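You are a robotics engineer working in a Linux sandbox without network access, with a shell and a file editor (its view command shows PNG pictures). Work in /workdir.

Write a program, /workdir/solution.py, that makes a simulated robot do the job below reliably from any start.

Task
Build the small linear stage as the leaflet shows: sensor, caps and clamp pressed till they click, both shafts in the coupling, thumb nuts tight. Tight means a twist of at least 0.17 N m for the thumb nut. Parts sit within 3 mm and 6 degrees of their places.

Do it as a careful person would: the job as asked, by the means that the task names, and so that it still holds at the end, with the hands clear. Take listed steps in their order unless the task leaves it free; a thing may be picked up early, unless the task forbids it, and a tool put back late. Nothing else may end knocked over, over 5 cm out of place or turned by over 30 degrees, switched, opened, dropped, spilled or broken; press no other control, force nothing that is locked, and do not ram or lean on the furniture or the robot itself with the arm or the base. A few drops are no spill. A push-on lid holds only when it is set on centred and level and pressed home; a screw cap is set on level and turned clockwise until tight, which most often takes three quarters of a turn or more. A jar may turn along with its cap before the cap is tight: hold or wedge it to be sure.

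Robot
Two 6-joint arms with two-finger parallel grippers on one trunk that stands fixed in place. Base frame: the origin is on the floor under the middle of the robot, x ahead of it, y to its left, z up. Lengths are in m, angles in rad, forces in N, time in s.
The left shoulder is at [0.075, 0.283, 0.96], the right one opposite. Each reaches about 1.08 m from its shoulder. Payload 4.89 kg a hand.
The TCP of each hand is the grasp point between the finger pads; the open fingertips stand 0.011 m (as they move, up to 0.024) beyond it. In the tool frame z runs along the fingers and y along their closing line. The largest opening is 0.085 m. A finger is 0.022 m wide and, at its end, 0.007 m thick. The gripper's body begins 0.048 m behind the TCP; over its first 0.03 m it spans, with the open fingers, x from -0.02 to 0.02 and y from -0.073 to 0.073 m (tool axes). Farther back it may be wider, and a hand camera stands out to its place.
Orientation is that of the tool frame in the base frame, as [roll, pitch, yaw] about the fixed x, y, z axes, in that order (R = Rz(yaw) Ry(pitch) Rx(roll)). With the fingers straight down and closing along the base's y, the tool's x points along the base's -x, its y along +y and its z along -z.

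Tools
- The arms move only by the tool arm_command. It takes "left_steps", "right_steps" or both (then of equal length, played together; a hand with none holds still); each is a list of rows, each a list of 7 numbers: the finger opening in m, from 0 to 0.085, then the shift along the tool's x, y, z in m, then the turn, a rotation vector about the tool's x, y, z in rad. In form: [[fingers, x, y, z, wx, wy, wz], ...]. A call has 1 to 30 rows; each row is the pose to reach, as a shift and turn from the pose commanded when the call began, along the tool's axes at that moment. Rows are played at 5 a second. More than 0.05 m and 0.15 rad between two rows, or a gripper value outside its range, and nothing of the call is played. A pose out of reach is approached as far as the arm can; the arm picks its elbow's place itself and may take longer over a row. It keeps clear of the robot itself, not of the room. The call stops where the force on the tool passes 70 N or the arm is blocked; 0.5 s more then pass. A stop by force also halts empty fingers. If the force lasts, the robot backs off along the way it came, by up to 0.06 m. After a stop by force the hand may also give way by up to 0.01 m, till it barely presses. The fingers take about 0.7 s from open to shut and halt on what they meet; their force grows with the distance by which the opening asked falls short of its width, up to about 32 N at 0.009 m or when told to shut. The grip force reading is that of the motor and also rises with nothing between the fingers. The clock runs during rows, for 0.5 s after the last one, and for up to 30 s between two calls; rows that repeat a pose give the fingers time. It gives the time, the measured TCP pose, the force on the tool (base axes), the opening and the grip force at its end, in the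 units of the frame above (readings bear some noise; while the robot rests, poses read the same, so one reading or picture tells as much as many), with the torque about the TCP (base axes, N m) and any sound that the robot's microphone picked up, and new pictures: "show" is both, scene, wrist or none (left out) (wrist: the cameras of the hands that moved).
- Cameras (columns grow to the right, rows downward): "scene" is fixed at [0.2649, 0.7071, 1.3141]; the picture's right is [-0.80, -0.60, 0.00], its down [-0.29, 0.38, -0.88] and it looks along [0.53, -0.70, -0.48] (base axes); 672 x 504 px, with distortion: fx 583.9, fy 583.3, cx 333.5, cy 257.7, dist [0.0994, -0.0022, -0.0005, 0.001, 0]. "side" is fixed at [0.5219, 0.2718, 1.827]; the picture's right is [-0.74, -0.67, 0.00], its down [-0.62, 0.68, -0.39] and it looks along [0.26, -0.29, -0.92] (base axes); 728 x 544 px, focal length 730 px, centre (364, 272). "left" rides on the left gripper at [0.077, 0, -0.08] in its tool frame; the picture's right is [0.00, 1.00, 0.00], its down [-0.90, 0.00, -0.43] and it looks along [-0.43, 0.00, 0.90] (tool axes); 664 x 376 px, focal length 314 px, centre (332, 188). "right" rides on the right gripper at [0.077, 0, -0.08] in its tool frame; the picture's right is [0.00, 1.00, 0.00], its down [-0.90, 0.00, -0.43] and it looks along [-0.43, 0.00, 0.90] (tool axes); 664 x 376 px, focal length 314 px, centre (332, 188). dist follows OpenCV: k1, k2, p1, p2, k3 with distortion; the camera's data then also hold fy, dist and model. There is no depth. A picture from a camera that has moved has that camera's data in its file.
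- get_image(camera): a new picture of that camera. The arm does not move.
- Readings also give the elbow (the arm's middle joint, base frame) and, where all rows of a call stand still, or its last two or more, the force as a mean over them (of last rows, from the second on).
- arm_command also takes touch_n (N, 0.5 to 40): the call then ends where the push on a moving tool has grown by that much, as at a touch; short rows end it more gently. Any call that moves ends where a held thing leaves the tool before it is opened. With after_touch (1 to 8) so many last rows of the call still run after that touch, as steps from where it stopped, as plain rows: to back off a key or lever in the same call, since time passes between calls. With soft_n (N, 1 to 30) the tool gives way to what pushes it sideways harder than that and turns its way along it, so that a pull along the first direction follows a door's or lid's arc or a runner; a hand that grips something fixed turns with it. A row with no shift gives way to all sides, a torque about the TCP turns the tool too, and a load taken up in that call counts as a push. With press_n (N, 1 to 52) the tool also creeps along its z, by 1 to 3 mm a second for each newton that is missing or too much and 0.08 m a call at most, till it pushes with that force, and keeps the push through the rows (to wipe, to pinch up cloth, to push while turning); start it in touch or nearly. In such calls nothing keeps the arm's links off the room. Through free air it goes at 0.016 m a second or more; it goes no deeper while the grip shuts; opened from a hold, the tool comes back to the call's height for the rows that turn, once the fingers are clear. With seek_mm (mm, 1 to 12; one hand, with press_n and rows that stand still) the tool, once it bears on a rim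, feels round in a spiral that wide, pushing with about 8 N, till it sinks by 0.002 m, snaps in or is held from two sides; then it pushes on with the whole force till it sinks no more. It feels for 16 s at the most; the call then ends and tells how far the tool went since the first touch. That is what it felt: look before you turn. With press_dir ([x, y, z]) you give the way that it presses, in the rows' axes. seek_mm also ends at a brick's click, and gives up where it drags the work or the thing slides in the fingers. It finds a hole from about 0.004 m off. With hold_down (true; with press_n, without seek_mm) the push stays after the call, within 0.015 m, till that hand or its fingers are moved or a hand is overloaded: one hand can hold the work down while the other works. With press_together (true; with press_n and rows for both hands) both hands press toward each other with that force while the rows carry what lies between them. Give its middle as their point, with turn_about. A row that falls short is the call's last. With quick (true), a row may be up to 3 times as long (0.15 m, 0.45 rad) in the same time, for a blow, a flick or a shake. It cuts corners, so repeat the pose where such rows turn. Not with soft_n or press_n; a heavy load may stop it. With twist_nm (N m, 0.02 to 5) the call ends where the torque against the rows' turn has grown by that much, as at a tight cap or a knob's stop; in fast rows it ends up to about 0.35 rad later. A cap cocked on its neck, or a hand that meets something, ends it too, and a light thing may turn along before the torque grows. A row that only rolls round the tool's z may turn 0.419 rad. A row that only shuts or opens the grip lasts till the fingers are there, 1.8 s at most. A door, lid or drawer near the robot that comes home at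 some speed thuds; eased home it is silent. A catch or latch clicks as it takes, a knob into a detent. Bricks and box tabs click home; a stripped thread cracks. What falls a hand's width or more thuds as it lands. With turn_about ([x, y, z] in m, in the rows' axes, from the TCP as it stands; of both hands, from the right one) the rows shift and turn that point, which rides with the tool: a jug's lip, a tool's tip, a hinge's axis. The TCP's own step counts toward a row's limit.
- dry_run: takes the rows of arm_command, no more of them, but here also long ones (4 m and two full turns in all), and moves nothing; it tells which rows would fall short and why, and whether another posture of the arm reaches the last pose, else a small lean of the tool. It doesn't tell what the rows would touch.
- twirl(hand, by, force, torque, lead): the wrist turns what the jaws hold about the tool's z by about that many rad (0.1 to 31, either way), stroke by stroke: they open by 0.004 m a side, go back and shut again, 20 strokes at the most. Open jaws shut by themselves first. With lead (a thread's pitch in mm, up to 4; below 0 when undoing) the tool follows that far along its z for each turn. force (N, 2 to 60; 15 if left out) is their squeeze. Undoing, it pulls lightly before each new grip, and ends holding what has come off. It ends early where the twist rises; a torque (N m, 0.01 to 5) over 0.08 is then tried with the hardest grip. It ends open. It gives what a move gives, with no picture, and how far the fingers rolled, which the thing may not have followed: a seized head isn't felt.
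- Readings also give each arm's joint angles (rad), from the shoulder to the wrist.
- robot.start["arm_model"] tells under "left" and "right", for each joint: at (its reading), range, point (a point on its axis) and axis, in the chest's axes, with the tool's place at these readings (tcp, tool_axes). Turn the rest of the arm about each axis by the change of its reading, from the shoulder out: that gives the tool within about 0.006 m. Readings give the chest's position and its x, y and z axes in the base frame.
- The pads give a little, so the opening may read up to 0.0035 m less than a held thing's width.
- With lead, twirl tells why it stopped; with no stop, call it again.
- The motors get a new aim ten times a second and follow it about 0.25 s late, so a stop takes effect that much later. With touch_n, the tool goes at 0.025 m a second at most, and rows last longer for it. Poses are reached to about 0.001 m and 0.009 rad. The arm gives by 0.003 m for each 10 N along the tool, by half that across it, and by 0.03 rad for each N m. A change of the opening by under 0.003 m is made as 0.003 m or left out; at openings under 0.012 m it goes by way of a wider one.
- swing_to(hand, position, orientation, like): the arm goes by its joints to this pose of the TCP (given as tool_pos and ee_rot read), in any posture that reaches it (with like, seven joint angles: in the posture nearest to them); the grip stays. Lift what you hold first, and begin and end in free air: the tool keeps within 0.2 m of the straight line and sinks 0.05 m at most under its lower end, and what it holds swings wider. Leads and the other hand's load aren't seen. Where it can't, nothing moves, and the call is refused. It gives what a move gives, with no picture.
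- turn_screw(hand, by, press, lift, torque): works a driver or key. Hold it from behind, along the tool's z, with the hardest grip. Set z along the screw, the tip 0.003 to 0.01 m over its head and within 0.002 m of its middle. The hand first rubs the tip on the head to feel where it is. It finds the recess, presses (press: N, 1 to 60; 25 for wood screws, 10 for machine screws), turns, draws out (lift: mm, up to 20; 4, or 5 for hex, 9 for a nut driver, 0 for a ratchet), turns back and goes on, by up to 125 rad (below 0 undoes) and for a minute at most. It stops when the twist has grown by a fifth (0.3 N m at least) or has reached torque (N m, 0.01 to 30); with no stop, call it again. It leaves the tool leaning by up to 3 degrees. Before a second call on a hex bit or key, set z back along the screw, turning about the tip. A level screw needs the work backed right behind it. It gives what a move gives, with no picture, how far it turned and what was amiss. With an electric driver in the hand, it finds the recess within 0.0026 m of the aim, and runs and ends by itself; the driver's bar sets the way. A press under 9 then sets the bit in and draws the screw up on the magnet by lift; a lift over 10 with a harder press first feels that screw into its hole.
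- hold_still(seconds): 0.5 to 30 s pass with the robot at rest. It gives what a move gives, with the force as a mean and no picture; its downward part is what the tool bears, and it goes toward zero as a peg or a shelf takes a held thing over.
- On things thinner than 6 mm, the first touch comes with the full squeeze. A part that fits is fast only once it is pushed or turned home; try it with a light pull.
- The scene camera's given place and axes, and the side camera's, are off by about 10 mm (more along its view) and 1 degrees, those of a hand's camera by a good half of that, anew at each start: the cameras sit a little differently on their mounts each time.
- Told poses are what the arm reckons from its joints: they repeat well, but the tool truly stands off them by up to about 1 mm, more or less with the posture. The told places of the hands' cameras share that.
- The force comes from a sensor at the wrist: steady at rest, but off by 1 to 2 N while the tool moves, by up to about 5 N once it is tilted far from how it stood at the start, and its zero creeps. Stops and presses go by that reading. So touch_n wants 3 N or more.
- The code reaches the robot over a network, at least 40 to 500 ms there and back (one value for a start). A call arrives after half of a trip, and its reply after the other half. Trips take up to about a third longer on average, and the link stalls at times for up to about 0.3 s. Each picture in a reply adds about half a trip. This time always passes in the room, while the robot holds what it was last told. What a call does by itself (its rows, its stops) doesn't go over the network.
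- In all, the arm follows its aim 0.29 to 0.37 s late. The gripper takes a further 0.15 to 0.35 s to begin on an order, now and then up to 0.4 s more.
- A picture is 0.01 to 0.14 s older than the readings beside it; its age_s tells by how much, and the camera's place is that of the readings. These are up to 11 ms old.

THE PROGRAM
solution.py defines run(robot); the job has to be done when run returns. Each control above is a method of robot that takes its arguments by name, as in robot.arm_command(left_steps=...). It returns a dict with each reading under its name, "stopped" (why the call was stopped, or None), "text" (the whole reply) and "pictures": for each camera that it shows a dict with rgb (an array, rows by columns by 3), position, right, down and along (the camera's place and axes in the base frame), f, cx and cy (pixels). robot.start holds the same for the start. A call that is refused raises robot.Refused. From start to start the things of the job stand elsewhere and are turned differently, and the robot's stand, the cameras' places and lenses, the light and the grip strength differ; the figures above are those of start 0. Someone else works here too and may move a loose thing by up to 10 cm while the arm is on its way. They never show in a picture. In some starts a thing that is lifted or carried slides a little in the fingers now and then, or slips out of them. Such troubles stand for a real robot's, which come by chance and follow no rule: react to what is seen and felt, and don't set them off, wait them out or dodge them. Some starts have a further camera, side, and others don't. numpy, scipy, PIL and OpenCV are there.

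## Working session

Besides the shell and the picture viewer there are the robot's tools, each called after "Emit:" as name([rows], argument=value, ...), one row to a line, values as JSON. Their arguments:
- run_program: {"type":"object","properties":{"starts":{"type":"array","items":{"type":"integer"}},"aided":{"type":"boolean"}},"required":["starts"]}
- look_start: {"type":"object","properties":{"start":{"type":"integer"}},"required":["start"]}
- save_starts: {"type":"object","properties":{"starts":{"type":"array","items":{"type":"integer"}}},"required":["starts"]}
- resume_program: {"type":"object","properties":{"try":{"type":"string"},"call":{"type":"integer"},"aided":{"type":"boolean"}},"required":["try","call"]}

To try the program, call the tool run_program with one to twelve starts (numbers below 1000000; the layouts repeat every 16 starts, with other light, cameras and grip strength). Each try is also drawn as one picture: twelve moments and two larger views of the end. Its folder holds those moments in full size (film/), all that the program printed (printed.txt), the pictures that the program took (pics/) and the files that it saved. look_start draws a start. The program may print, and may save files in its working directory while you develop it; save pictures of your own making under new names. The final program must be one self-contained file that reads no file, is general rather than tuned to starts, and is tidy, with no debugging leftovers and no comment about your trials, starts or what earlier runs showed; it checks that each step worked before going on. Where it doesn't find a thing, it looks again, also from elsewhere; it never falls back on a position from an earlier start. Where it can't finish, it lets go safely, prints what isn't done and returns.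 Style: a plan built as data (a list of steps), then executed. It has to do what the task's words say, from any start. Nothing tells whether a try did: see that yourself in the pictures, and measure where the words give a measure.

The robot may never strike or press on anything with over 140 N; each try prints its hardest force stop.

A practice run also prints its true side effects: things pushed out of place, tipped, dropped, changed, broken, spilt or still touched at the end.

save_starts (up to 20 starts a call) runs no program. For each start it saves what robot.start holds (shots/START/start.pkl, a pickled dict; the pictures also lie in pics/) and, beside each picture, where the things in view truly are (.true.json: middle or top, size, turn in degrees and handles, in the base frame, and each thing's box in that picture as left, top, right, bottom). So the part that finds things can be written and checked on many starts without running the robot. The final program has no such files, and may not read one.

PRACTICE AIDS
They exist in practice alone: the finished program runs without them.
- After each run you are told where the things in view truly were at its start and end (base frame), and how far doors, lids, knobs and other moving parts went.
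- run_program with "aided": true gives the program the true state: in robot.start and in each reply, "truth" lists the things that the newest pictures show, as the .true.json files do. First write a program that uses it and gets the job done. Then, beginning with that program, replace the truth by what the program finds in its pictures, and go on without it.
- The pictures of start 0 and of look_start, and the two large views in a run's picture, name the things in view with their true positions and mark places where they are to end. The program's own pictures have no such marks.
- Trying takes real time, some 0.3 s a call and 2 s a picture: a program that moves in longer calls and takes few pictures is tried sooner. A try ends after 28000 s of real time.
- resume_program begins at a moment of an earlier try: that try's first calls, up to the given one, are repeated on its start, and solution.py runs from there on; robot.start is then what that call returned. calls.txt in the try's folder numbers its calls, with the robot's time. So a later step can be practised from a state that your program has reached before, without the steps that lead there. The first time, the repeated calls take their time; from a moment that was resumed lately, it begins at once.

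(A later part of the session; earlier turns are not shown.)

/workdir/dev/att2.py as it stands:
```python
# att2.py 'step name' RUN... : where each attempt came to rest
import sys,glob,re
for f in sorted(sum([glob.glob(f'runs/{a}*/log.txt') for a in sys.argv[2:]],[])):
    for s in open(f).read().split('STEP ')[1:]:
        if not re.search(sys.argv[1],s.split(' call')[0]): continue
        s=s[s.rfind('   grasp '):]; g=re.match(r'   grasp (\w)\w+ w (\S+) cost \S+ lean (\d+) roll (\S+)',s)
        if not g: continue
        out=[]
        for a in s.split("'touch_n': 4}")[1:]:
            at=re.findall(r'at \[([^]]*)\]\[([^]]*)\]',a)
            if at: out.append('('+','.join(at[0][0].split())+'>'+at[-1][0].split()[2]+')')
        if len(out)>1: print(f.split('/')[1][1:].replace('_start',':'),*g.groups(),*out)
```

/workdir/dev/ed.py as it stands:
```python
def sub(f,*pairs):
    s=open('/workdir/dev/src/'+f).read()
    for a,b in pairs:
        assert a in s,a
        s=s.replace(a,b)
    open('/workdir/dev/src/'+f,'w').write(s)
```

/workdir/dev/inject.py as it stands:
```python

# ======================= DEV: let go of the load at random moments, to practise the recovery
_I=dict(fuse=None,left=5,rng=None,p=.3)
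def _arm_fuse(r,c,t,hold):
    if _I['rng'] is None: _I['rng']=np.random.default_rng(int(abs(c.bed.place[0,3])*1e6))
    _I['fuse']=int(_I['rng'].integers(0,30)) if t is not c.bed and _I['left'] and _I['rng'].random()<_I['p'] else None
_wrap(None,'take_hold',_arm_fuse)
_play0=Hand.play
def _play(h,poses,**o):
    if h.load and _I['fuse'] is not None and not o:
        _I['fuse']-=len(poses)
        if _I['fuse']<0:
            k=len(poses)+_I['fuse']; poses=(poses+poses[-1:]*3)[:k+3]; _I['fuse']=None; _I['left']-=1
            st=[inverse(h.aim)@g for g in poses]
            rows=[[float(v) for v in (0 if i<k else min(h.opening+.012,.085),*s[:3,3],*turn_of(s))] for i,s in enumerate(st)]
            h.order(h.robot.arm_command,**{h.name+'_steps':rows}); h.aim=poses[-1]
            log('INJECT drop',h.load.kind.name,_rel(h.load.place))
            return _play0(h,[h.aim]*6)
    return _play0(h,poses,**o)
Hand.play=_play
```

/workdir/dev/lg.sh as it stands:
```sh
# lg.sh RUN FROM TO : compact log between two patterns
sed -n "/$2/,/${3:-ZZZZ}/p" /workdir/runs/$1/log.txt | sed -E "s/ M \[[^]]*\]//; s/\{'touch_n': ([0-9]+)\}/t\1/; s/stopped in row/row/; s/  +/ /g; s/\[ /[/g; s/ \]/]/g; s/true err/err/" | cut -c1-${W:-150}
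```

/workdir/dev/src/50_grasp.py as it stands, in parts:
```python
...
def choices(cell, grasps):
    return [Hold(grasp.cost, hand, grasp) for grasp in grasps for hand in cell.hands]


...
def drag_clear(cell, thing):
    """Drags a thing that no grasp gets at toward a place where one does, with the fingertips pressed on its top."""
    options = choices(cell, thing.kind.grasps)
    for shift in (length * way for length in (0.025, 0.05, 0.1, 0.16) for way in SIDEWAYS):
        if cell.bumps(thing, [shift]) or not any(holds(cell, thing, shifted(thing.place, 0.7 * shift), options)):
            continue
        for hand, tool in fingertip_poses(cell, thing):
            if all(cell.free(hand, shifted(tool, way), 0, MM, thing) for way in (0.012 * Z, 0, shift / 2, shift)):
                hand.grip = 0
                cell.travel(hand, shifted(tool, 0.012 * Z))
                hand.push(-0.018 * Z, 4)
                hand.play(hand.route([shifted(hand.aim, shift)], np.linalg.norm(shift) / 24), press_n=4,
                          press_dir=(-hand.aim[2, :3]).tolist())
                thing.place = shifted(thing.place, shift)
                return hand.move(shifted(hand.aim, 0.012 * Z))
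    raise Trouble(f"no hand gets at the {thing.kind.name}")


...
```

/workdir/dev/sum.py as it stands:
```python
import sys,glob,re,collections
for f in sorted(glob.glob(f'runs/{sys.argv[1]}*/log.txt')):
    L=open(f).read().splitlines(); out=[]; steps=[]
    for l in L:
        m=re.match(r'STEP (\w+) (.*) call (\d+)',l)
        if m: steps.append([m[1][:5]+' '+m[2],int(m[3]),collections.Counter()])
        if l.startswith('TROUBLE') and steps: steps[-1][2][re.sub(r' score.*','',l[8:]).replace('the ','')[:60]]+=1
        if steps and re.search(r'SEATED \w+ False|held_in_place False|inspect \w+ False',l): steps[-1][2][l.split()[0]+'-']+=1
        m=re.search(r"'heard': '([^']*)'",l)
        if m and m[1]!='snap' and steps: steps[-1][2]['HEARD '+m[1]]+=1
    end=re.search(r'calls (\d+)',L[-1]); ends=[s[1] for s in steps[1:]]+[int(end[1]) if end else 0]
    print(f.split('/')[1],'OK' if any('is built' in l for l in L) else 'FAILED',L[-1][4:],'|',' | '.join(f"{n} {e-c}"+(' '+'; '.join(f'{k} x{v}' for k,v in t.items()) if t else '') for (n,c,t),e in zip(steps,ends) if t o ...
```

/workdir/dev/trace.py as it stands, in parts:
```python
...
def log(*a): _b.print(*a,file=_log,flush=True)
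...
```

```bash
cd /workdir && grep -h 'RESULT\|TROUBLE\|Error' runs/016*/log.txt | cut -c1-160; grep -h -B1 -A1 press_n runs/016_start60/log.txt | head -8 | cut -c1-330
```

```text
RESULT plate want [-25.   0.   0.] got [-24.9   0.5  -0. ] turn 0.03442862875615195
RESULT screw want [-25.   0.   0.] got [-23.9  -0.7  -0.1] turn 0.038055505841507103
RESULT motor want [-25.   0.   0.] got [-3.3 -0.   0.3] turn 0.6690411522511401
RESULT carriage want [-25.   0.   0.] got [-24.7   0.7  -0. ] turn 1.9622115978994221
RESULT first cap want [-25.   0.   0.] got [-25.   -0.3   0. ] turn 0.0467149019897173
RESULT clamp want [-25.   0.   0.] got [-24.1  -0.3  -0. ] turn 0.19452413943861271
RESULT first nut want [-25.   0.   0.] got [-24.4  -0.4   0.1] turn 0.8557985457968987
RESULT coupling want [-25.   0.   0.] got [-34.2   5.4   0.6] turn 0.370648469197829
RESULT sensor want [-25.   0.   0.] got [-24.6  -0.    0.1] turn 0.1084027403992892
RESULT plate want [-25.   0.   0.] got [-25.9  -0.1  -0.4] turn 0.04118572952148583
RESULT screw want [-25.   0.   0.] got [-23.4   0.3   0. ] turn 0.041190758747746616
RESULT motor want [-25.   0.   0.] got [-4.   0.5  0.8] turn 0.42624516200986245
RESULT carriage want [-25.   0.   0.] got [-24.4  -0.3  -0.1] turn 0.8750008763807021
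RESULT first cap want [-25.   0.   0.] got [-24.5  -0.3  -0. ] turn 0.05879602444808608
RESULT clamp want [-25.   0.   0.] got [-23.8  -0.5   0. ] turn 0.6972996552861324
RESULT first nut want [-25.   0.   0.] got [-24.5   0.2   0.1] turn 5.912880015262691
RESULT coupling want [-25.   0.   0.] got [ 37.2 -64.5   0.1] turn 10.47272846907489
RESULT sensor want [-25.   0.   0.] got [-25.6   0.5   0.1] turn 0.07145686590615963
      # 38 l {'touch_n': 4} F [0.2, -0.2, 0.3] M [0.07, 0.02, 0.0] w 0.0 stopped in row 11 touch 
      # 39 l {'press_n': 4, 'press_dir': [-2.663372967022812e-07, 0.00047779603047977154, 0.9999998858554346]} F [1.6, -0.6, 4.7] M [0.07, 0.01, 0.01] w 0.0 None 
   DRAGGED [715.7 389.6 744.8][   0.     0.  -120.1]
--
      # 47 r {'touch_n': 4} F [0.0, -0.5, 1.5] M [0.08, 0.02, 0.0] w 0.0 stopped in row 10 touch 
      # 48 r {'press_n': 4, 'press_dir': [-0.0008999007094276047, -0.00017829747411912949, 0.9999995791942734]} F [2.4, 0.3, 4.5] M [0.09, 0.01, 0.0] w 0.0 None 
   DRAGGED [ 735.8 -146.   750.6][   0.    -0.  -106.3]
--
```

```bash
cd /workdir && cat > /tmp/e.py <<'EOF'
exec(open('dev/ed.py').read())
sub('50_grasp.py',('''np.linalg.norm(shift) / 24), press_n=4,
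''','''np.linalg.norm(shift) / 24), press_n=force,
'''),('''    options = choices(cell, thing.kind.grasps)
    for shift in''','''    options = choices(cell, thing.kind.grasps)
    force = 4 + 7e4 * np.prod(thing.kind.shape.high - thing.kind.shape.low)
    for shift in'''))
EOF
python3 /tmp/e.py; sed -i 's/left=5,rng=None,p=.3/left=8,rng=None,p=.35/' dev/inject.py; cat >> dev/inject.py <<'EOF'
_st=see_through; _skip=set()
def see_through(c,s):
    if s.part in _skip: return
    try: _st(c,s)
    except Trouble as e:
        log('TROUBLE FATAL',e); _skip.add(s.part)
        if s.part in('carriage','screw','plate'): raise
EOF
sed -i "s/'OK' if any('is built' in l for l in L)/'OK' if any('is built' in l for l in L) and not any('FATAL' in l for l in L)/; s/.replace('the ','')\[:60\]/.replace('the ','').replace(' out of fingers','')[:60]/; s/if m and m\[1\]!='snap' and steps/if m and m[1] not in('snap','thud') and steps/; s/|inspect \\\\w+ False'/|inspect \\\\w+ False|DRAG |withdraw|DRAW '/" dev/sum.py; sh dev/mk.sh dev/inject.py
```

```text
(no output)
```

Emit:
run_program(starts=[62,63,64,65,66,67,69,71,73,75,76,77], aided=true)

```text
start 62: the program ran to its end; ended at 902 s after 330 calls; force stops 0; side effects: none; picture: runs/017_start62/film.png
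truly, at the start (base frame, m): stage bed middle [0.806, -0.201, 0.778], turned -85.0 degrees; small carriage middle [0.898, -0.532, 0.767], turned 154.0 degrees; lead screw middle [0.709, -0.241, 0.751], turned -95.0 degrees; shaft coupling middle [1.023, 0.088, 0.757], turned -150.0 degrees; stepper motor middle [0.628, -0.305, 0.761], turned 112.0 degrees; stage plate middle [0.969, 0.168, 0.761], turned -68.0 degrees; limit sensor middle [0.9, -0.348, 0.755], turned 99.0 degrees; bearing cap middle [0.793, -0.533, 0.748], turned 138.0 degrees; bearing cap middle [0.938, -0.39, 0.748], turned -124.0 degrees; motor clamp middle [0.799, 0.201, 0.748], turned -33.0 degrees; thumb nut middle [0.977, -0.492, 0.749], turned 124.0 degrees; thumb nut middle [0.698, -0.436, 0.749], turned 141.0 degrees; leaflet middle [1.086, -0.23, 0.873], turned -86.0 degrees
truly, at the end (base frame, m): stage bed middle [0.806, -0.201, 0.778], turned -85.0 degrees; small carriage middle [0.811, -0.255, 0.787], turned 95.0 degrees; lead screw middle [0.811, -0.252, 0.786], turned -85.0 degrees; shaft coupling middle [0.801, -0.137, 0.785], turned -175.0 degrees; stepper motor middle [0.797, -0.094, 0.786], turned -85.0 degrees; stage plate middle [0.812, -0.194, 0.809], turned -69.0 degrees; limit sensor middle [0.79, -0.324, 0.775], turned 95.0 degrees; bearing cap middle [0.821, -0.36, 0.799], turned 95.0 degrees; bearing cap middle [0.803, -0.164, 0.799], turned -85.0 degrees; motor clamp middle [0.796, -0.091, 0.815], turned -85.0 degrees; thumb nut middle [0.977, -0.492, 0.749], turned 124.0 degrees; thumb nut middle [0.698, -0.436, 0.749], turned 141.0 degrees
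Stopped: no hand gets at the plate. Not done: plate (set_on), first nut (start_thread), first nut (tighten), plate (true_up), second nut (start_thread), second nut (tighten), plate (true_up), coupling (true_up)

start 63: the program ran to its end; ended at 1609 s after 552 calls; force stops 0; side effects: mini table on the floor; picture: runs/017_start63/film.png
truly, at the start (base frame, m): stage bed middle [0.865, 0.027, 0.778], turned -119.0 degrees; small carriage middle [0.844, -0.374, 0.767], turned -85.0 degrees; lead screw middle [0.66, -0.114, 0.751], turned 91.0 degrees; shaft coupling middle [0.851, 0.297, 0.757], turned 162.0 degrees; stepper motor middle [0.696, 0.332, 0.761], turned 164.0 degrees; stage plate middle [0.875, 0.391, 0.761], turned -116.0 degrees; limit sensor middle [0.98, -0.31, 0.755], turned -30.0 degrees; bearing cap middle [0.848, -0.473, 0.748], turned 152.0 degrees; bearing cap middle [1.041, -0.413, 0.748], turned 101.0 degrees; motor clamp middle [0.659, 0.126, 0.748], turned -157.0 degrees; thumb nut middle [0.899, -0.235, 0.749], turned 111.0 degrees; thumb nut middle [0.912, -0.329, 0.749], turned -107.0 degrees; parts rest middle [0.855, 0.351, 0.748], turned -116.0 degrees
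truly, at the end (base frame, m): stage bed middle [0.835, 0.051, 0.778], turned -119.0 degrees; small carriage middle [0.808, 0.004, 0.787], turned -119.0 degrees; lead screw middle [0.81, 0.006, 0.786], turned -119.0 degrees; shaft coupling middle [0.866, 0.108, 0.785], turned 150.0 degrees; stepper motor middle [0.887, 0.147, 0.786], turned -119.0 degrees; stage plate middle [0.426, 0.102, 0.005], turned -117.0 degrees; limit sensor middle [0.753, -0.042, 0.775], turned 61.0 degrees; bearing cap middle [0.853, 0.084, 0.8], turned 61.0 degrees; bearing cap middle [0.758, -0.088, 0.799], turned 61.0 degrees; motor clamp middle [0.888, 0.148, 0.815], turned -119.0 degrees; thumb nut middle [0.899, -0.235, 0.749], turned 111.0 degrees; thumb nut middle [0.912, -0.329, 0.749], turned -107.0 degrees
Stopped: the plate is nowhere to be seen. Not done: plate (set_on), first nut (start_thread), first nut (tighten), plate (true_up), second nut (start_thread), second nut (tighten), plate (true_up), coupling (true_up)

start 64: the program ran to its end; ended at 1708 s after 509 calls; force stops 0; side effects: none; picture: runs/017_start64/film.png
truly, at the start (base frame, m): stage bed middle [0.881, -0.032, 0.778], turned -92.0 degrees; small carriage middle [0.889, -0.509, 0.767], turned 44.0 degrees; lead screw middle [0.781, 0.061, 0.751], turned 82.0 degrees; shaft coupling middle [0.97, 0.284, 0.757], turned -145.0 degrees; stepper motor middle [0.686, -0.052, 0.761], turned -79.0 degrees; stage plate middle [0.909, 0.36, 0.761], turned -63.0 degrees; limit sensor middle [0.686, -0.186, 0.755], turned -38.0 degrees; bearing cap middle [0.773, -0.226, 0.748], turned 75.0 degrees; bearing cap middle [1.015, -0.392, 0.748], turned 55.0 degrees; motor clamp middle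 [0.707, 0.045, 0.748], turned 10.0 degrees; thumb nut middle [0.839, -0.4, 0.749], turned 75.0 degrees; thumb nut middle [0.721, -0.432, 0.749], turned 19.0 degrees
truly, at the end (base frame, m): stage bed middle [0.881, -0.032, 0.778], turned -92.0 degrees; small carriage middle [0.88, -0.087, 0.787], turned 88.0 degrees; lead screw middle [0.88, -0.084, 0.786], turned -92.0 degrees; shaft coupling middle [0.883, 0.031, 0.785], turned 178.0 degrees; stepper motor middle [0.885, 0.076, 0.786], turned -91.0 degrees; stage plate middle [0.88, -0.087, 0.803], turned 87.0 degrees; limit sensor middle [0.851, -0.153, 0.775], turned -92.0 degrees; bearing cap middle [0.882, 0.005, 0.799], turned 88.0 degrees; bearing cap middle [0.876, -0.191, 0.799], turned 88.0 degrees; motor clamp middle [0.885, 0.078, 0.815], turned 88.0 degrees; thumb nut middle [0.839, -0.4, 0.749], turned 75.0 degrees; thumb nut middle [0.721, -0.432, 0.749], turned 19.0 degrees
Stopped: the bed is nowhere to be seen. Not done: plate (set_on), first nut (start_thread), first nut (tighten), plate (true_up), second nut (start_thread), second nut (tighten), plate (true_up), coupling (true_up)

start 65: the program ran to its end; ended at 1372 s after 379 calls; force stops 0; side effects: none; picture: runs/017_start65/film.png
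truly, at the start (base frame, m): stage bed middle [0.817, 0.039, 0.778], turned -79.0 degrees; small carriage middle [0.747, -0.19, 0.767], turned 23.0 degrees; lead screw middle [0.674, 0.23, 0.751], turned -86.0 degrees; shaft coupling middle [0.938, 0.306, 0.757], turned -155.0 degrees; stepper motor middle [0.767, 0.318, 0.761], turned -102.0 degrees; stage plate middle [0.891, 0.39, 0.761], turned -73.0 degrees; limit sensor middle [0.888, -0.362, 0.755], turned -163.0 degrees; bearing cap middle [0.952, -0.191, 0.748], turned 31.0 degrees; bearing cap middle [0.801, -0.352, 0.748], turned 125.0 degrees; motor clamp middle [0.957, 0.028, 0.748], turned -69.0 degrees; thumb nut middle [0.757, -0.296, 0.749], turned 139.0 degrees; thumb nut middle [0.698, -0.071, 0.749], turned 116.0 degrees; parts rest middle [0.904, 0.347, 0.748], turned -73.0 degrees
truly, at the end (base frame, m): stage bed middle [0.817, 0.039, 0.778], turned -79.0 degrees; small carriage middle [0.827, -0.015, 0.787], turned 101.0 degrees; lead screw middle [0.827, -0.012, 0.786], turned -80.0 degrees; shaft coupling middle [0.806, 0.103, 0.785], turned 11.0 degrees; stepper motor middle [0.798, 0.146, 0.786], turned -79.0 degrees; stage plate middle [0.827, -0.015, 0.803], turned -79.0 degrees; limit sensor middle [0.813, -0.085, 0.775], turned -79.0 degrees; bearing cap middle [0.81, 0.075, 0.799], turned 101.0 degrees; bearing cap middle [0.846, -0.117, 0.799], turned 101.0 degrees; motor clamp middle [0.797, 0.148, 0.815], turned 100.0 degrees; thumb nut middle [0.85, -0.029, 0.817], turned -131.0 degrees; thumb nut middle [0.804, -0.001, 0.817], turned -154.0 degrees
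The linear stage is built.

start 66: the program ran to its end; ended at 1345 s after 463 calls; force stops 0; side effects: none; picture: runs/017_start66/film.png
truly, at the start (base frame, m): stage bed middle [0.834, -0.014, 0.778], turned -88.0 degrees; small carriage middle [0.698, -0.275, 0.767], turned 10.0 degrees; lead screw middle [0.734, -0.017, 0.751], turned -85.0 degrees; shaft coupling middle [0.854, 0.285, 0.757], turned -162.0 degrees; stepper motor middle [0.669, -0.041, 0.761], turned 92.0 degrees; stage plate middle [0.818, 0.375, 0.761], turned -80.0 degrees; limit sensor middle [0.868, -0.261, 0.755], turned -84.0 degrees; bearing cap middle [0.988, -0.373, 0.748], turned 154.0 degrees; bearing cap middle [0.653, -0.142, 0.748], turned -151.0 degrees; motor clamp middle [0.65, 0.116, 0.748], turned -14.0 degrees; thumb nut middle [1.082, -0.312, 0.749], turned 148.0 degrees; thumb nut middle [0.731, -0.182, 0.749], turned -63.0 degrees; parts rest middle [0.826, 0.331, 0.748], turned -80.0 degrees
truly, at the end (base frame, m): stage bed middle [0.834, -0.014, 0.778], turned -88.0 degrees; small carriage middle [0.836, -0.068, 0.787], turned 92.0 degrees; lead screw middle [0.836, -0.065, 0.786], turned -88.0 degrees; shaft coupling middle [0.833, 0.051, 0.785], turned -178.0 degrees; stepper motor middle [0.831, 0.095, 0.786], turned -88.0 degrees; stage plate middle [0.836, -0.068, 0.803], turned 92.0 degrees; limit sensor middle [0.811, -0.136, 0.775], turned -89.0 degrees; bearing cap middle [0.839, -0.173, 0.799], turned 92.0 degrees; bearing cap middle [0.833, 0.023, 0.799], turned -88.0 degrees; motor clamp middle [0.831, 0.097, 0.815], turned 92.0 degrees; thumb nut middle [0.857, -0.085, 0.817], turned -133.0 degrees; thumb nut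 middle [0.815, -0.051, 0.817], turned 23.0 degrees; parts rest middle [0.826, 0.331, 0.748], turned -80.0 degrees
The linear stage is built.

start 67: the program ran to its end; ended at 1454 s after 476 calls; force stops 0; side effects: none; picture: runs/017_start67/film.png
truly, at the start (base frame, m): stage bed middle [0.817, 0.014, 0.778], turned -89.0 degrees; small carriage middle [0.665, -0.047, 0.767], turned -151.0 degrees; lead screw middle [0.672, 0.118, 0.751], turned 121.0 degrees; shaft coupling middle [0.954, 0.308, 0.757], turned -151.0 degrees; stepper motor middle [0.722, 0.295, 0.761], turned -154.0 degrees; stage plate middle [0.902, 0.39, 0.761], turned -69.0 degrees; limit sensor middle [0.755, -0.281, 0.755], turned 130.0 degrees; bearing cap middle [0.671, -0.17, 0.748], turned 97.0 degrees; bearing cap middle [0.799, -0.317, 0.748], turned 85.0 degrees; motor clamp middle [0.918, -0.098, 0.748], turned 145.0 degrees; thumb nut middle [0.86, -0.356, 0.749], turned -44.0 degrees; thumb nut middle [0.796, -0.241, 0.749], turned 176.0 degrees
truly, at the end (base frame, m): stage bed middle [0.817, 0.014, 0.778], turned -89.0 degrees; small carriage middle [0.818, -0.041, 0.787], turned -88.0 degrees; lead screw middle [0.818, -0.038, 0.786], turned -89.0 degrees; shaft coupling middle [0.816, 0.076, 0.785], turned 1.0 degrees; stepper motor middle [0.815, 0.123, 0.786], turned -89.0 degrees; stage plate middle [0.817, -0.041, 0.803], turned -88.0 degrees; limit sensor middle [0.792, -0.108, 0.775], turned 91.0 degrees; bearing cap middle [0.82, -0.145, 0.799], turned 91.0 degrees; bearing cap middle [0.816, 0.051, 0.799], turned -89.0 degrees; motor clamp middle [0.815, 0.125, 0.815], turned 91.0 degrees; thumb nut middle [0.797, -0.024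, 0.817], turned 25.0 degrees; thumb nut middle [0.838, -0.059, 0.817], turned -3.0 degrees
The linear stage is built.

start 69: the program ran to its end; ended at 1706 s after 517 calls; force stops 0; side effects: none; picture: runs/017_start69/film.png
truly, at the start (base frame, m): stage bed middle [0.831, 0.038, 0.778], turned 92.0 degrees; small carriage middle [0.748, -0.401, 0.767], turned 156.0 degrees; lead screw middle [0.721, -0.055, 0.751], turned -102.0 degrees; shaft coupling middle [0.916, 0.287, 0.757], turned -178.0 degrees; stepper motor middle [0.754, 0.293, 0.761], turned 100.0 degrees; stage plate middle [0.905, 0.384, 0.761], turned -96.0 degrees; limit sensor middle [0.842, -0.265, 0.755], turned -178.0 degrees; bearing cap middle [0.92, -0.219, 0.748], turned 144.0 degrees; bearing cap middle [0.949, -0.152, 0.748], turned 176.0 degrees; motor clamp middle [0.948, 0.127, 0.748], turned -95.0 degrees; thumb nut middle [0.981, -0.363, 0.749], turned -175.0 degrees; thumb nut middle [0.928, -0.289, 0.749], turned 68.0 degrees
truly, at the end (base frame, m): stage bed middle [0.831, 0.038, 0.778], turned 92.0 degrees; small carriage middle [0.829, 0.093, 0.787], turned -87.0 degrees; lead screw middle [0.829, 0.09, 0.786], turned 92.0 degrees; shaft coupling middle [0.834, -0.026, 0.785], turned 2.0 degrees; stepper motor middle [0.835, -0.07, 0.786], turned 92.0 degrees; stage plate middle [0.829, 0.093, 0.803], turned 93.0 degrees; limit sensor middle [0.854, 0.16, 0.775], turned -88.0 degrees; bearing cap middle [0.826, 0.197, 0.799], turned 92.0 degrees; bearing cap middle [0.832, 0.001, 0.799], turned -88.0 degrees; motor clamp middle [0.835, -0.073, 0.815], turned -88.0 degrees; thumb nut middle [0.85, 0.076, 0.817], turned -57.0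 degrees; thumb nut middle [0.808, 0.11, 0.817], turned 60.0 degrees
The linear stage is built.

start 71: the program ran to its end; ended at 1341 s after 380 calls; force stops 0; side effects: none; picture: runs/017_start71/film.png
truly, at the start (base frame, m): stage bed middle [0.831, -0.167, 0.778], turned -89.0 degrees; small carriage middle [0.75, -0.442, 0.767], turned 172.0 degrees; lead screw middle [0.69, -0.183, 0.751], turned -96.0 degrees; shaft coupling middle [0.935, 0.09, 0.757], turned 174.0 degrees; stepper motor middle [0.7, 0.001, 0.761], turned -163.0 degrees; stage plate middle [0.939, 0.187, 0.761], turned -104.0 degrees; limit sensor middle [0.936, -0.173, 0.755], turned -157.0 degrees; bearing cap middle [0.84, -0.411, 0.748], turned -60.0 degrees; bearing cap middle [0.867, -0.692, 0.748], turned -111.0 degrees; motor clamp middle [0.738, 0.12, 0.748], turned -2.0 degrees; thumb nut middle [0.909, -0.402, 0.749], turned 156.0 degrees; thumb nut middle [0.876, -0.634, 0.749], turned -90.0 degrees
truly, at the end (base frame, m): stage bed middle [0.833, -0.167, 0.778], turned -89.0 degrees; small carriage middle [0.834, -0.222, 0.787], turned -89.0 degrees; lead screw middle [0.834, -0.219, 0.786], turned -90.0 degrees; shaft coupling middle [0.833, -0.103, 0.785], turned 0.0 degrees; stepper motor middle [0.832, -0.059, 0.786], turned -89.0 degrees; stage plate middle [0.834, -0.222, 0.803], turned -88.0 degrees; limit sensor middle [0.808, -0.289, 0.775], turned -89.0 degrees; bearing cap middle [0.835, -0.326, 0.799], turned -90.0 degrees; bearing cap middle [0.833, -0.13, 0.799], turned -90.0 degrees; motor clamp middle [0.832, -0.056, 0.815], turned -90.0 degrees; thumb nut middle [0.813, -0.205, 0.817], turned -108.0 degrees; thumb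 nut middle [0.854, -0.24, 0.817], turned 153.0 degrees
The linear stage is built.

start 73: the program ran to its end; ended at 1497 s after 428 calls; force stops 0; side effects: none; picture: runs/017_start73/film.png
truly, at the start (base frame, m): stage bed middle [0.874, -0.179, 0.778], turned -91.0 degrees; small carriage middle [0.932, -0.639, 0.767], turned 76.0 degrees; lead screw middle [0.737, -0.134, 0.751], turned 94.0 degrees; shaft coupling middle [0.938, 0.128, 0.757], turned -173.0 degrees; stepper motor middle [0.738, 0.15, 0.761], turned 104.0 degrees; stage plate middle [0.92, 0.223, 0.761], turned -91.0 degrees; limit sensor middle [0.889, -0.565, 0.755], turned 56.0 degrees; bearing cap middle [0.642, -0.103, 0.748], turned -9.0 degrees; bearing cap middle [0.955, -0.445, 0.748], turned -68.0 degrees; motor clamp middle [0.918, 0.05, 0.748], turned 85.0 degrees; thumb nut middle [0.694, -0.31, 0.749], turned 70.0 degrees; thumb nut middle [0.687, -0.415, 0.749], turned -88.0 degrees
truly, at the end (base frame, m): stage bed middle [0.874, -0.179, 0.778], turned -92.0 degrees; small carriage middle [0.872, -0.232, 0.787], turned 89.0 degrees; lead screw middle [0.872, -0.23, 0.786], turned -92.0 degrees; shaft coupling middle [0.875, -0.115, 0.785], turned 178.0 degrees; stepper motor middle [0.877, -0.07, 0.786], turned -92.0 degrees; stage plate middle [0.872, -0.232, 0.803], turned 89.0 degrees; limit sensor middle [0.843, -0.299, 0.775], turned 88.0 degrees; bearing cap middle [0.869, -0.338, 0.799], turned -91.0 degrees; bearing cap middle [0.875, -0.142, 0.799], turned -92.0 degrees; motor clamp middle [0.877, -0.068, 0.815], turned 88.0 degrees; thumb nut middle [0.892, -0.251, 0.817], turned 154.0 degrees; thumb nut middle [0.852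, -0.214, 0.817], turned 9.0 degrees
The linear stage is built.

start 75: the program ran to its end; ended at 1246 s after 422 calls; force stops 0; side effects: none; picture: runs/017_start75/film.png
truly, at the start (base frame, m): stage bed middle [0.846, -0.091, 0.778], turned -90.0 degrees; small carriage middle [0.827, -0.445, 0.767], turned -124.0 degrees; lead screw middle [0.733, -0.117, 0.751], turned 109.0 degrees; shaft coupling middle [0.855, 0.152, 0.757], turned -170.0 degrees; stepper motor middle [0.709, 0.089, 0.761], turned 57.0 degrees; stage plate middle [0.832, 0.246, 0.761], turned -88.0 degrees; limit sensor middle [0.959, -0.21, 0.755], turned -45.0 degrees; bearing cap middle [0.741, -0.269, 0.748], turned 44.0 degrees; bearing cap middle [0.664, -0.461, 0.748], turned 64.0 degrees; motor clamp middle [0.938, 0.169, 0.748], turned -169.0 degrees; thumb nut middle [0.924, -0.295, 0.749], turned -145.0 degrees; thumb nut middle [1.07, -0.364, 0.749], turned -98.0 degrees
truly, at the end (base frame, m): stage bed middle [0.847, -0.09, 0.778], turned -90.0 degrees; small carriage middle [0.847, -0.146, 0.787], turned -89.0 degrees; lead screw middle [0.847, -0.142, 0.786], turned -90.0 degrees; shaft coupling middle [0.848, -0.028, 0.785], turned 0.0 degrees; stepper motor middle [0.847, 0.018, 0.786], turned -90.0 degrees; stage plate middle [0.847, -0.146, 0.803], turned 91.0 degrees; limit sensor middle [0.82, -0.211, 0.775], turned 90.0 degrees; bearing cap middle [0.847, -0.249, 0.799], turned 90.0 degrees; bearing cap middle [0.847, -0.053, 0.799], turned 90.0 degrees; motor clamp middle [0.847, 0.021, 0.815], turned -90.0 degrees; thumb nut middle [0.827, -0.128, 0.817], turned -50.0 degrees; thumb nut middle [0.867, -0.163, 0.817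], turned -19.0 degrees
The linear stage is built.

start 76: the program ran to its end; ended at 1128 s after 340 calls; force stops 0; side effects: none; picture: runs/017_start76/film.png
truly, at the start (base frame, m): stage bed middle [0.865, -0.152, 0.778], turned -89.0 degrees; small carriage middle [0.897, -0.443, 0.767], turned -171.0 degrees; lead screw middle [0.762, -0.144, 0.751], turned -106.0 degrees; shaft coupling middle [0.902, 0.242, 0.757], turned 171.0 degrees; stepper motor middle [0.721, 0.235, 0.761], turned -80.0 degrees; stage plate middle [0.911, 0.339, 0.761], turned -107.0 degrees; limit sensor middle [0.665, 0.022, 0.755], turned 175.0 degrees; bearing cap middle [0.951, -0.118, 0.748], turned 102.0 degrees; bearing cap middle [0.74, -0.304, 0.748], turned 33.0 degrees; motor clamp middle [0.875, 0.108, 0.748], turned -31.0 degrees; thumb nut middle [0.681, -0.285, 0.749], turned -2.0 degrees; thumb nut middle [0.942, -0.513, 0.749], turned 61.0 degrees
truly, at the end (base frame, m): stage bed middle [0.865, -0.152, 0.778], turned -89.0 degrees; small carriage middle [0.867, -0.207, 0.787], turned -88.0 degrees; lead screw middle [0.867, -0.203, 0.786], turned -89.0 degrees; shaft coupling middle [0.864, -0.089, 0.785], turned -179.0 degrees; stepper motor middle [0.863, -0.044, 0.786], turned -88.0 degrees; stage plate middle [0.867, -0.207, 0.803], turned -88.0 degrees; limit sensor middle [0.841, -0.274, 0.775], turned 91.0 degrees; bearing cap middle [0.865, -0.115, 0.799], turned 91.0 degrees; bearing cap middle [0.869, -0.311, 0.799], turned 91.0 degrees; motor clamp middle [0.863, -0.041, 0.815], turned -89.0 degrees; thumb nut middle [0.846, -0.189, 0.817], turned 87.0 degrees; thumb nut middle [0.887, -0.224, 0.817], turned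 161.0 degrees
The linear stage is built.

start 77: the program ran to its end; ended at 1958 s after 844 calls; force stops 0; side effects: none; picture: runs/017_start77/film.png
truly, at the start (base frame, m): stage bed middle [0.836, -0.019, 0.778], turned -90.0 degrees; small carriage middle [0.885, -0.487, 0.767], turned -26.0 degrees; lead screw middle [0.7, -0.037, 0.751], turned 90.0 degrees; shaft coupling middle [0.835, 0.274, 0.757], turned -175.0 degrees; stepper motor middle [0.711, 0.334, 0.761], turned 95.0 degrees; stage plate middle [0.819, 0.37, 0.761], turned -93.0 degrees; limit sensor middle [0.642, -0.275, 0.755], turned 167.0 degrees; bearing cap middle [0.952, -0.316, 0.748], turned 44.0 degrees; bearing cap middle [0.812, -0.254, 0.748], turned -161.0 degrees; motor clamp middle [0.928, 0.058, 0.748], turned -35.0 degrees; thumb nut middle [0.762, -0.139, 0.749], turned 43.0 degrees; thumb nut middle [0.679, -0.234, 0.749], turned -151.0 degrees; parts rest middle [0.817, 0.325, 0.748], turned -93.0 degrees
truly, at the end (base frame, m): stage bed middle [0.836, -0.019, 0.778], turned -90.0 degrees; small carriage middle [0.837, -0.073, 0.787], turned -90.0 degrees; lead screw middle [0.837, -0.07, 0.786], turned -90.0 degrees; shaft coupling middle [0.837, 0.045, 0.785], turned 1.0 degrees; stepper motor middle [0.837, 0.089, 0.786], turned -90.0 degrees; stage plate middle [0.837, -0.073, 0.803], turned -90.0 degrees; limit sensor middle [0.809, -0.14, 0.775], turned 90.0 degrees; bearing cap middle [0.836, -0.178, 0.799], turned 90.0 degrees; bearing cap middle [0.837, 0.018, 0.799], turned -90.0 degrees; motor clamp middle [0.837, 0.092, 0.815], turned -90.0 degrees; thumb nut middle [0.817, -0.055, 0.817], turned 123.0 degrees;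 thumb nut middle [0.69, -0.1, 0.749], turned -10.0 degrees; parts rest middle [0.817, 0.325, 0.748], turned -93.0 degrees
The linear stage is built.
```

```bash
cd /workdir && python3 dev/sum.py 017; cat runs/017*/log.txt | grep -c INJECT;  cat runs/017*/log.txt | grep -c 'left the tool'
```

```text
017_start62 FAILED cpu 232 calls 330 pics 107 | set_o screw 42 screw slipped x2 | set_o plate 106 plate slipped x1; DRAG- x9; no hand gets at plate x9; FATAL no hand gets at plate x1
017_start63 FAILED cpu 339 calls 552 pics 189 | set_o screw 38 fingers did not close on screw as they should x1 | click first cap 50 cap slipped x1 | click second cap 46 cap slipped x1 | slide motor 31 DRAW- x1 | set_o plate 265 plate slipped x3; HEARD thud, thud x1; inspect- x14; plate is nowhere to be seen x7; FATAL plate is nowhere to be seen x1
017_start64 FAILED cpu 550 calls 509 pics 175 | set_o carriage 36 carriage slipped x1 | click first cap 29 cap slipped x1 | slide coupling 84 coupling slipped x4 | set_o plate 225 plate slipped x1; inspect- x9; bed is nowhere to be seen x9; FATAL bed is nowhere to be seen x1
017_start65 OK cpu 115 calls 379 pics 103 | click sensor 35 sensor slipped x1; right arm was stopped: stopped in row 3 (right hand): held t x1 | set_o carriage 32 carriage slipped x1 | set_o screw 36 fingers did not close on screw as they should x1 | slide motor 51 motor slipped x1 | click clamp 30 clamp slipped x1
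017_start66 OK cpu 113 calls 463 pics 122 | set_o carriage 34 carriage slipped x1 | click first cap 33 cap slipped x1 | click second cap 99 cap is no longer where it was x1; cap slipped x4 | start second nut 72 nut slipped x2
017_start67 OK cpu 146 calls 476 pics 126 | click first cap 31 cap slipped x1 | slide coupling 32 coupling slipped x1 | set_o plate 58 plate slipped x1; DRAG- x1 | start first nut 64 nut slipped x3 | start second nut 103 nut slipped x2
017_start69 OK cpu 167 calls 517 pics 130 | click sensor 33 sensor slipped x1 | set_o carriage 86 carriage slipped x4 | set_o screw 35 screw slipped x1 | click first cap 34 cap slipped x1 | click second cap 48 cap slipped x2 | slide coupling 31 coupling slipped x1 | slide motor 43 | start second nut 74 nut slipped x1
017_start71 OK cpu 105 calls 380 pics 100 | set_o screw 30 screw slipped x1 | slide coupling 46 coupling slipped x1 | slide motor 34 motor slipped x1 | start second nut 69 nut slipped x1
017_start73 OK cpu 126 calls 428 pics 113 | click sensor 119 sensor slipped x2 | set_o carriage 30 carriage slipped x1 | start first nut 34 nut slipped x1
017_start75 OK cpu 135 calls 422 pics 109 | click sensor 104 sensor slipped x2; DRAG- x1 | set_o carriage 42 carriage slipped x1 | slide motor 47 motor slipped x1 | set_o plate 34 plate slipped x1
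017_start76 OK cpu 86 calls 340 pics 90 | set_o plate 54 plate slipped x1
017_start77 FAILED cpu 263 calls 844 pics 239 | set_o carriage 36 carriage slipped x1 | click first cap 29 cap slipped x1 | set_o plate 58 plate slipped x2 | start second nut 526 nut slipped x4; second nut does not go into its place x6; FATAL second nut does not go into its place x1
60
15
```

```bash
cd /workdir && for s in 62 64; do echo $s; W=170 sh dev/lg.sh 017_start$s 'STEP set_on plate' | grep -v '^ bed\|load pic\|^ at' | sed -n '/slipped/,$p' | head -9; done; echo 63; W=170 sh dev/lg.sh 017_start63 'STEP set_on plate' | grep -v '^ bed\|load pic\|^ at\|inspect bed' | awk '!/False/ || ++n<7' | head -50 | grep -v nowhere; echo 77;  W=170 sh dev/lg.sh 017_start77 'STEP start_thread second' | grep -v '^ bed\|inspect bed' | grep -B12 -A8 -m1 "t4.*\|zzz" | tail -12; python3 dev/att2.py 'start_thread second' 017_start77 | cut -c1-300
```

```text
62
TROUBLE the plate slipped out of the fingers score 0.95 pic 67 call 250
 inspect bed True [805.6 -201.5 740.4][-0.1 0. -84.8] pic 68 | err [-0.4 -0.5 0.4] tilt 0
 spot plate True [844.2 -170.2 772.1][-7. 71.4 21.8] pics [69, 70, 71] | err [32.2 23.8 -36.9] tilt 7 on bed [-6.5 6.6 69.]
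 spot plate True [831.8 -183.8 785.4][78.5 -46.8 -60.3] pics [72, 73, 74] | err [19.8 10.2 -23.6] tilt 7 on bed [-6.5 6.6 69.]
 inspect plate True [831.8 -183.8 785.4][78.5 -46.8 -60.3] pic 74 | err [19.8 10.2 -23.6] tilt 7 on bed [-6.5 6.6 69.]
 DRAG plate [831.8 -183.8 785.4][78.5 -46.8 -60.3]
TROUBLE no hand gets at the plate score 0.53 pic 74 call 264
 inspect bed True [805.6 -201.8 740.4][-0.1 0. -84.9] pic 75 | err [-0.4 -0.8 0.4] tilt 0
 spot plate True [840. -194.3 767.1][120.3 31.7 -118.6] pics [76, 77, 78] | err [28. -0.3 -41.9] tilt 7 on bed [-6.5 6.6 69.]
64
TROUBLE the plate slipped out of the fingers score 0.94 pic 84 call 310
 spot bed False [881. -33.1 740.2][-0. 0.1 -91.7] pics [85, 86, 87] | err [-0. -1.1 0.2] tilt 0
 inspect bed False [881. -33.1 740.2][-0. 0.1 -91.7] pic 87 | err [-0. -1.1 0.2] tilt 0
 spot bed False [881. -33.1 740.2][-0. 0.1 -91.7] pics [88, 89, 90, 91] | err [-0. -1.1 0.2] tilt 0
 spot bed False [881. -33.1 740.2][-0. 0.1 -91.7] pics [92, 93, 94] | err [-0. -1.1 0.2] tilt 0
TROUBLE the bed is nowhere to be seen score 0.0 pic 94 call 331
 spot bed False [881. -33.1 740.2][-0. 0.1 -91.7] pics [95, 96, 97] | err [-0. -1.1 0.2] tilt 0
 inspect bed False [881. -33.1 740.2][-0. 0.1 -91.7] pic 97 | err [-0. -1.1 0.2] tilt 0
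 spot bed False [881. -33.1 740.2][-0. 0.1 -91.7] pics [98, 99, 100, 101] | err [-0. -1.1 0.2] tilt 0
63
STEP set_on plate call 287 t 695.5 cpu 89
 inspect plate True [875. 390.8 760.2][-0. 0.1 63.8] pic 81 | err [-0. -0.2 -0.8] tilt 0 on bed [-316.8 -129.9 21.]
 grasp left w 0.058 cost 0.0 lean 0 roll 56 spare 110 stop False
INJECT drop plate [-16. -23.7 103.9][-0. 0. 0.7]
TROUBLE the plate slipped out of the fingers score 0.94 pic 82 call 297
 spot plate True [781. 147.1 744.5][81.5 -160.5 0.] pics [83] | err [-0. 0.1 -0.5] tilt 180 on bed [-57.8 -93.8 5.]
 inspect plate True [781.1 146.7 744.5][-81.5 160.5 0.] pic 84 | err [0.1 -0.3 -0.5] tilt 180 on bed [-57.8 -93.8 5.]
 grasp right w 0.058 cost 0.09 lean 30 roll 25 spare 124 stop [717.5 107. 793.6] 60
 # 309 r {} F [0.2, 0.2, 0.8] w 0.07 None {'heard': 'thud'}
INJECT drop plate [27.6 -107. 111.][154.6 -60.3 37.4]
TROUBLE the plate slipped out of the fingers score 0.91 pic 85 call 310
 spot plate True [733.3 81.3 744.6][42.8 -174.8 0.1] pics [87, 88, 89] | err [0.3 -0.7 -0.4] tilt 180 on bed [22.3 -104.2 5.]
 inspect plate True [733.3 81.3 744.6][42.8 -174.8 0.1] pic 89 | err [0.3 -0.7 -0.4] tilt 180 on bed [22.3 -104.2 5.]
 grasp left w 0.058 cost 0.09 lean 30 roll 48 spare 238 stop [717.5 133. 793.6] 60
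INJECT drop plate [7.3 -134.5 130.3][145.6 -11.9 96.9]
 # 327 l {} F [-1.0, 1.0, -0.4] w 0.0 None {'heard': 'thud, thud'}
TROUBLE the plate slipped out of the fingers score 0.94 pic 90 call 327
 spot plate False [713.1 110.4 745.][50.4 -103.6 33.6] pics [91] | err [287.1 8.4 740.] tilt 180 on bed [153.7 -382.4 -735.]
 spot plate False [713.1 110.4 745.][50.4 -103.6 33.6] pics [92, 93, 94] | err [287.1 8.4 740.] tilt 180 on bed [153.7 -382.4 -735.]
 inspect plate False [713.1 110.4 745.][50.4 -103.6 33.6] pic 94 | err [287.1 8.4 740.] tilt 180 on bed [153.7 -382.4 -735.]
 spot plate False [713.1 110.4 745.][50.4 -103.6 33.6] pics [95, 96, 97, 98] | err [287.1 8.4 740.] tilt 180 on bed [153.7 -382.4 -735.]
 spot plate True [728.5 -70.8 783.2][-138. 66.7 20.1] pics [99, 100, 101] | err [302.5 -172.8 778.2] tilt 180 on bed [153.7 -382.4 -735.]
 spot plate False [728.5 -70.8 783.2][-138. 66.7 20.1] pics [102, 103, 104] | err [302.5 -172.8 778.2] tilt 180 on bed [153.7 -382.4 -735.]
 spot plate True [730.8 -84.4 766.6][-69.7 130.9 28.3] pics [113, 114, 115] | err [304.8 -186.4 761.6] tilt 180 on bed [153.7 -382.4 -735.]
 spot plate True [738.5 -64.2 832.8][-46.1 -98.4 -9.3] pics [127, 128, 129] | err [312.5 -166.2 827.8] tilt 180 on bed [153.7 -382.4 -735.]
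 spot plate True [743.1 -66. 829.3][-46.1 -99.1 -1.7] pics [141, 142, 143] | err [317.1 -168. 824.3] tilt 180 on bed [153.7 -382.4 -735.]
 spot plate True [735.5 -68.4 811.6][-59.1 -101.6 -26.3] pics [155, 156, 157] | err [309.5 -170.4 806.6] tilt 180 on bed [153.7 -382.4 -735.]
 spot plate True [723.7 -83.4 806.5][31.9 -103.9 -85.9] pics [169, 170, 171] | err [297.7 -185.4 801.5] tilt 180 on bed [153.7 -382.4 -735.]
 spot plate True [734.7 -60.9 831.2][-51.6 -104.8 -14.1] pics [183, 184, 185] | err [308.7 -162.9 826.2] tilt 180 on bed [153.7 -382.4 -735.]
END cpu 339 calls 552 pics 189
77
 grasp right w 0.022 cost 0.0 lean 0 roll 0 spare 237 stop False
 load pic 100 score 0.49 d [0.1 -0.1 0.3] [-0. -0.5 -0.] w 0.0216 | err [-0. -0.6 -5.3] tilt 180 on bed [72. 21. 114.]
 load pic 101 score 0.08 d [0.2 -0.1 0.2] [-0. -0.4 -0.] w 0.0216 | err [-0.1 -0.7 -5.] tilt 180 on bed [72. 21. 93.]
 # 353 r t4 F [-0.6, -0.4, 2.8] w 0.0216 None 
 at [71.8 19.7 71.5][0. 0. 105.1]
 load pic 102 score 0.06 d [0.2 -0.1 0.2] [-0. -0.4 -0.] w 0.0216 | err [-0.4 -0.3 -4.7] tilt 180 on bed [72. 20. 93.]
 # 357 r t4 F [-0.7, -0.7, 2.6] w 0.0216 None 
 at [72. 20.3 71.3][0. 0.1 105.2]
 load pic 103 score 0.08 d [0.2 -0.2 0.2] [-0. -0.4 -0.] w 0.0216 | err [-0.3 0.1 -5.2] tilt 180 on bed [72. 21. 93.]
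 # 361 r t4 F [-1.0, -0.8, 2.7] w 0.0216 None 
 at [72.2 19.5 71.8][0.1 0. 105.2]
 load pic 104 score 0.08 d [0.1 -0.1 0.2] [-0. -0.4 -0.] w 0.0216 | err [-0.6 -0.7 -4.9] tilt 180 on bed [72. 20. 93.]
17:77 r 0.022 0 -2 (72.2,20.3,70.9>70.9) (71.8,20.6,71.3>71.3) (72.1,19.3,70.8>70.8) (71.7,20.,70.9>70.9) (71.3,19.7,70.9>70.9) (72.6,20.2,70.8>70.8) (71.1,19.9,71.1>71.1) (72.7,19.6,76.>76.) (72.5,20.7,71.1>71.1) (71.1,19.7,76.7>76.7) (71.7,22.3,76.9>76.9) (72.1,18.3,77.>77.)
```

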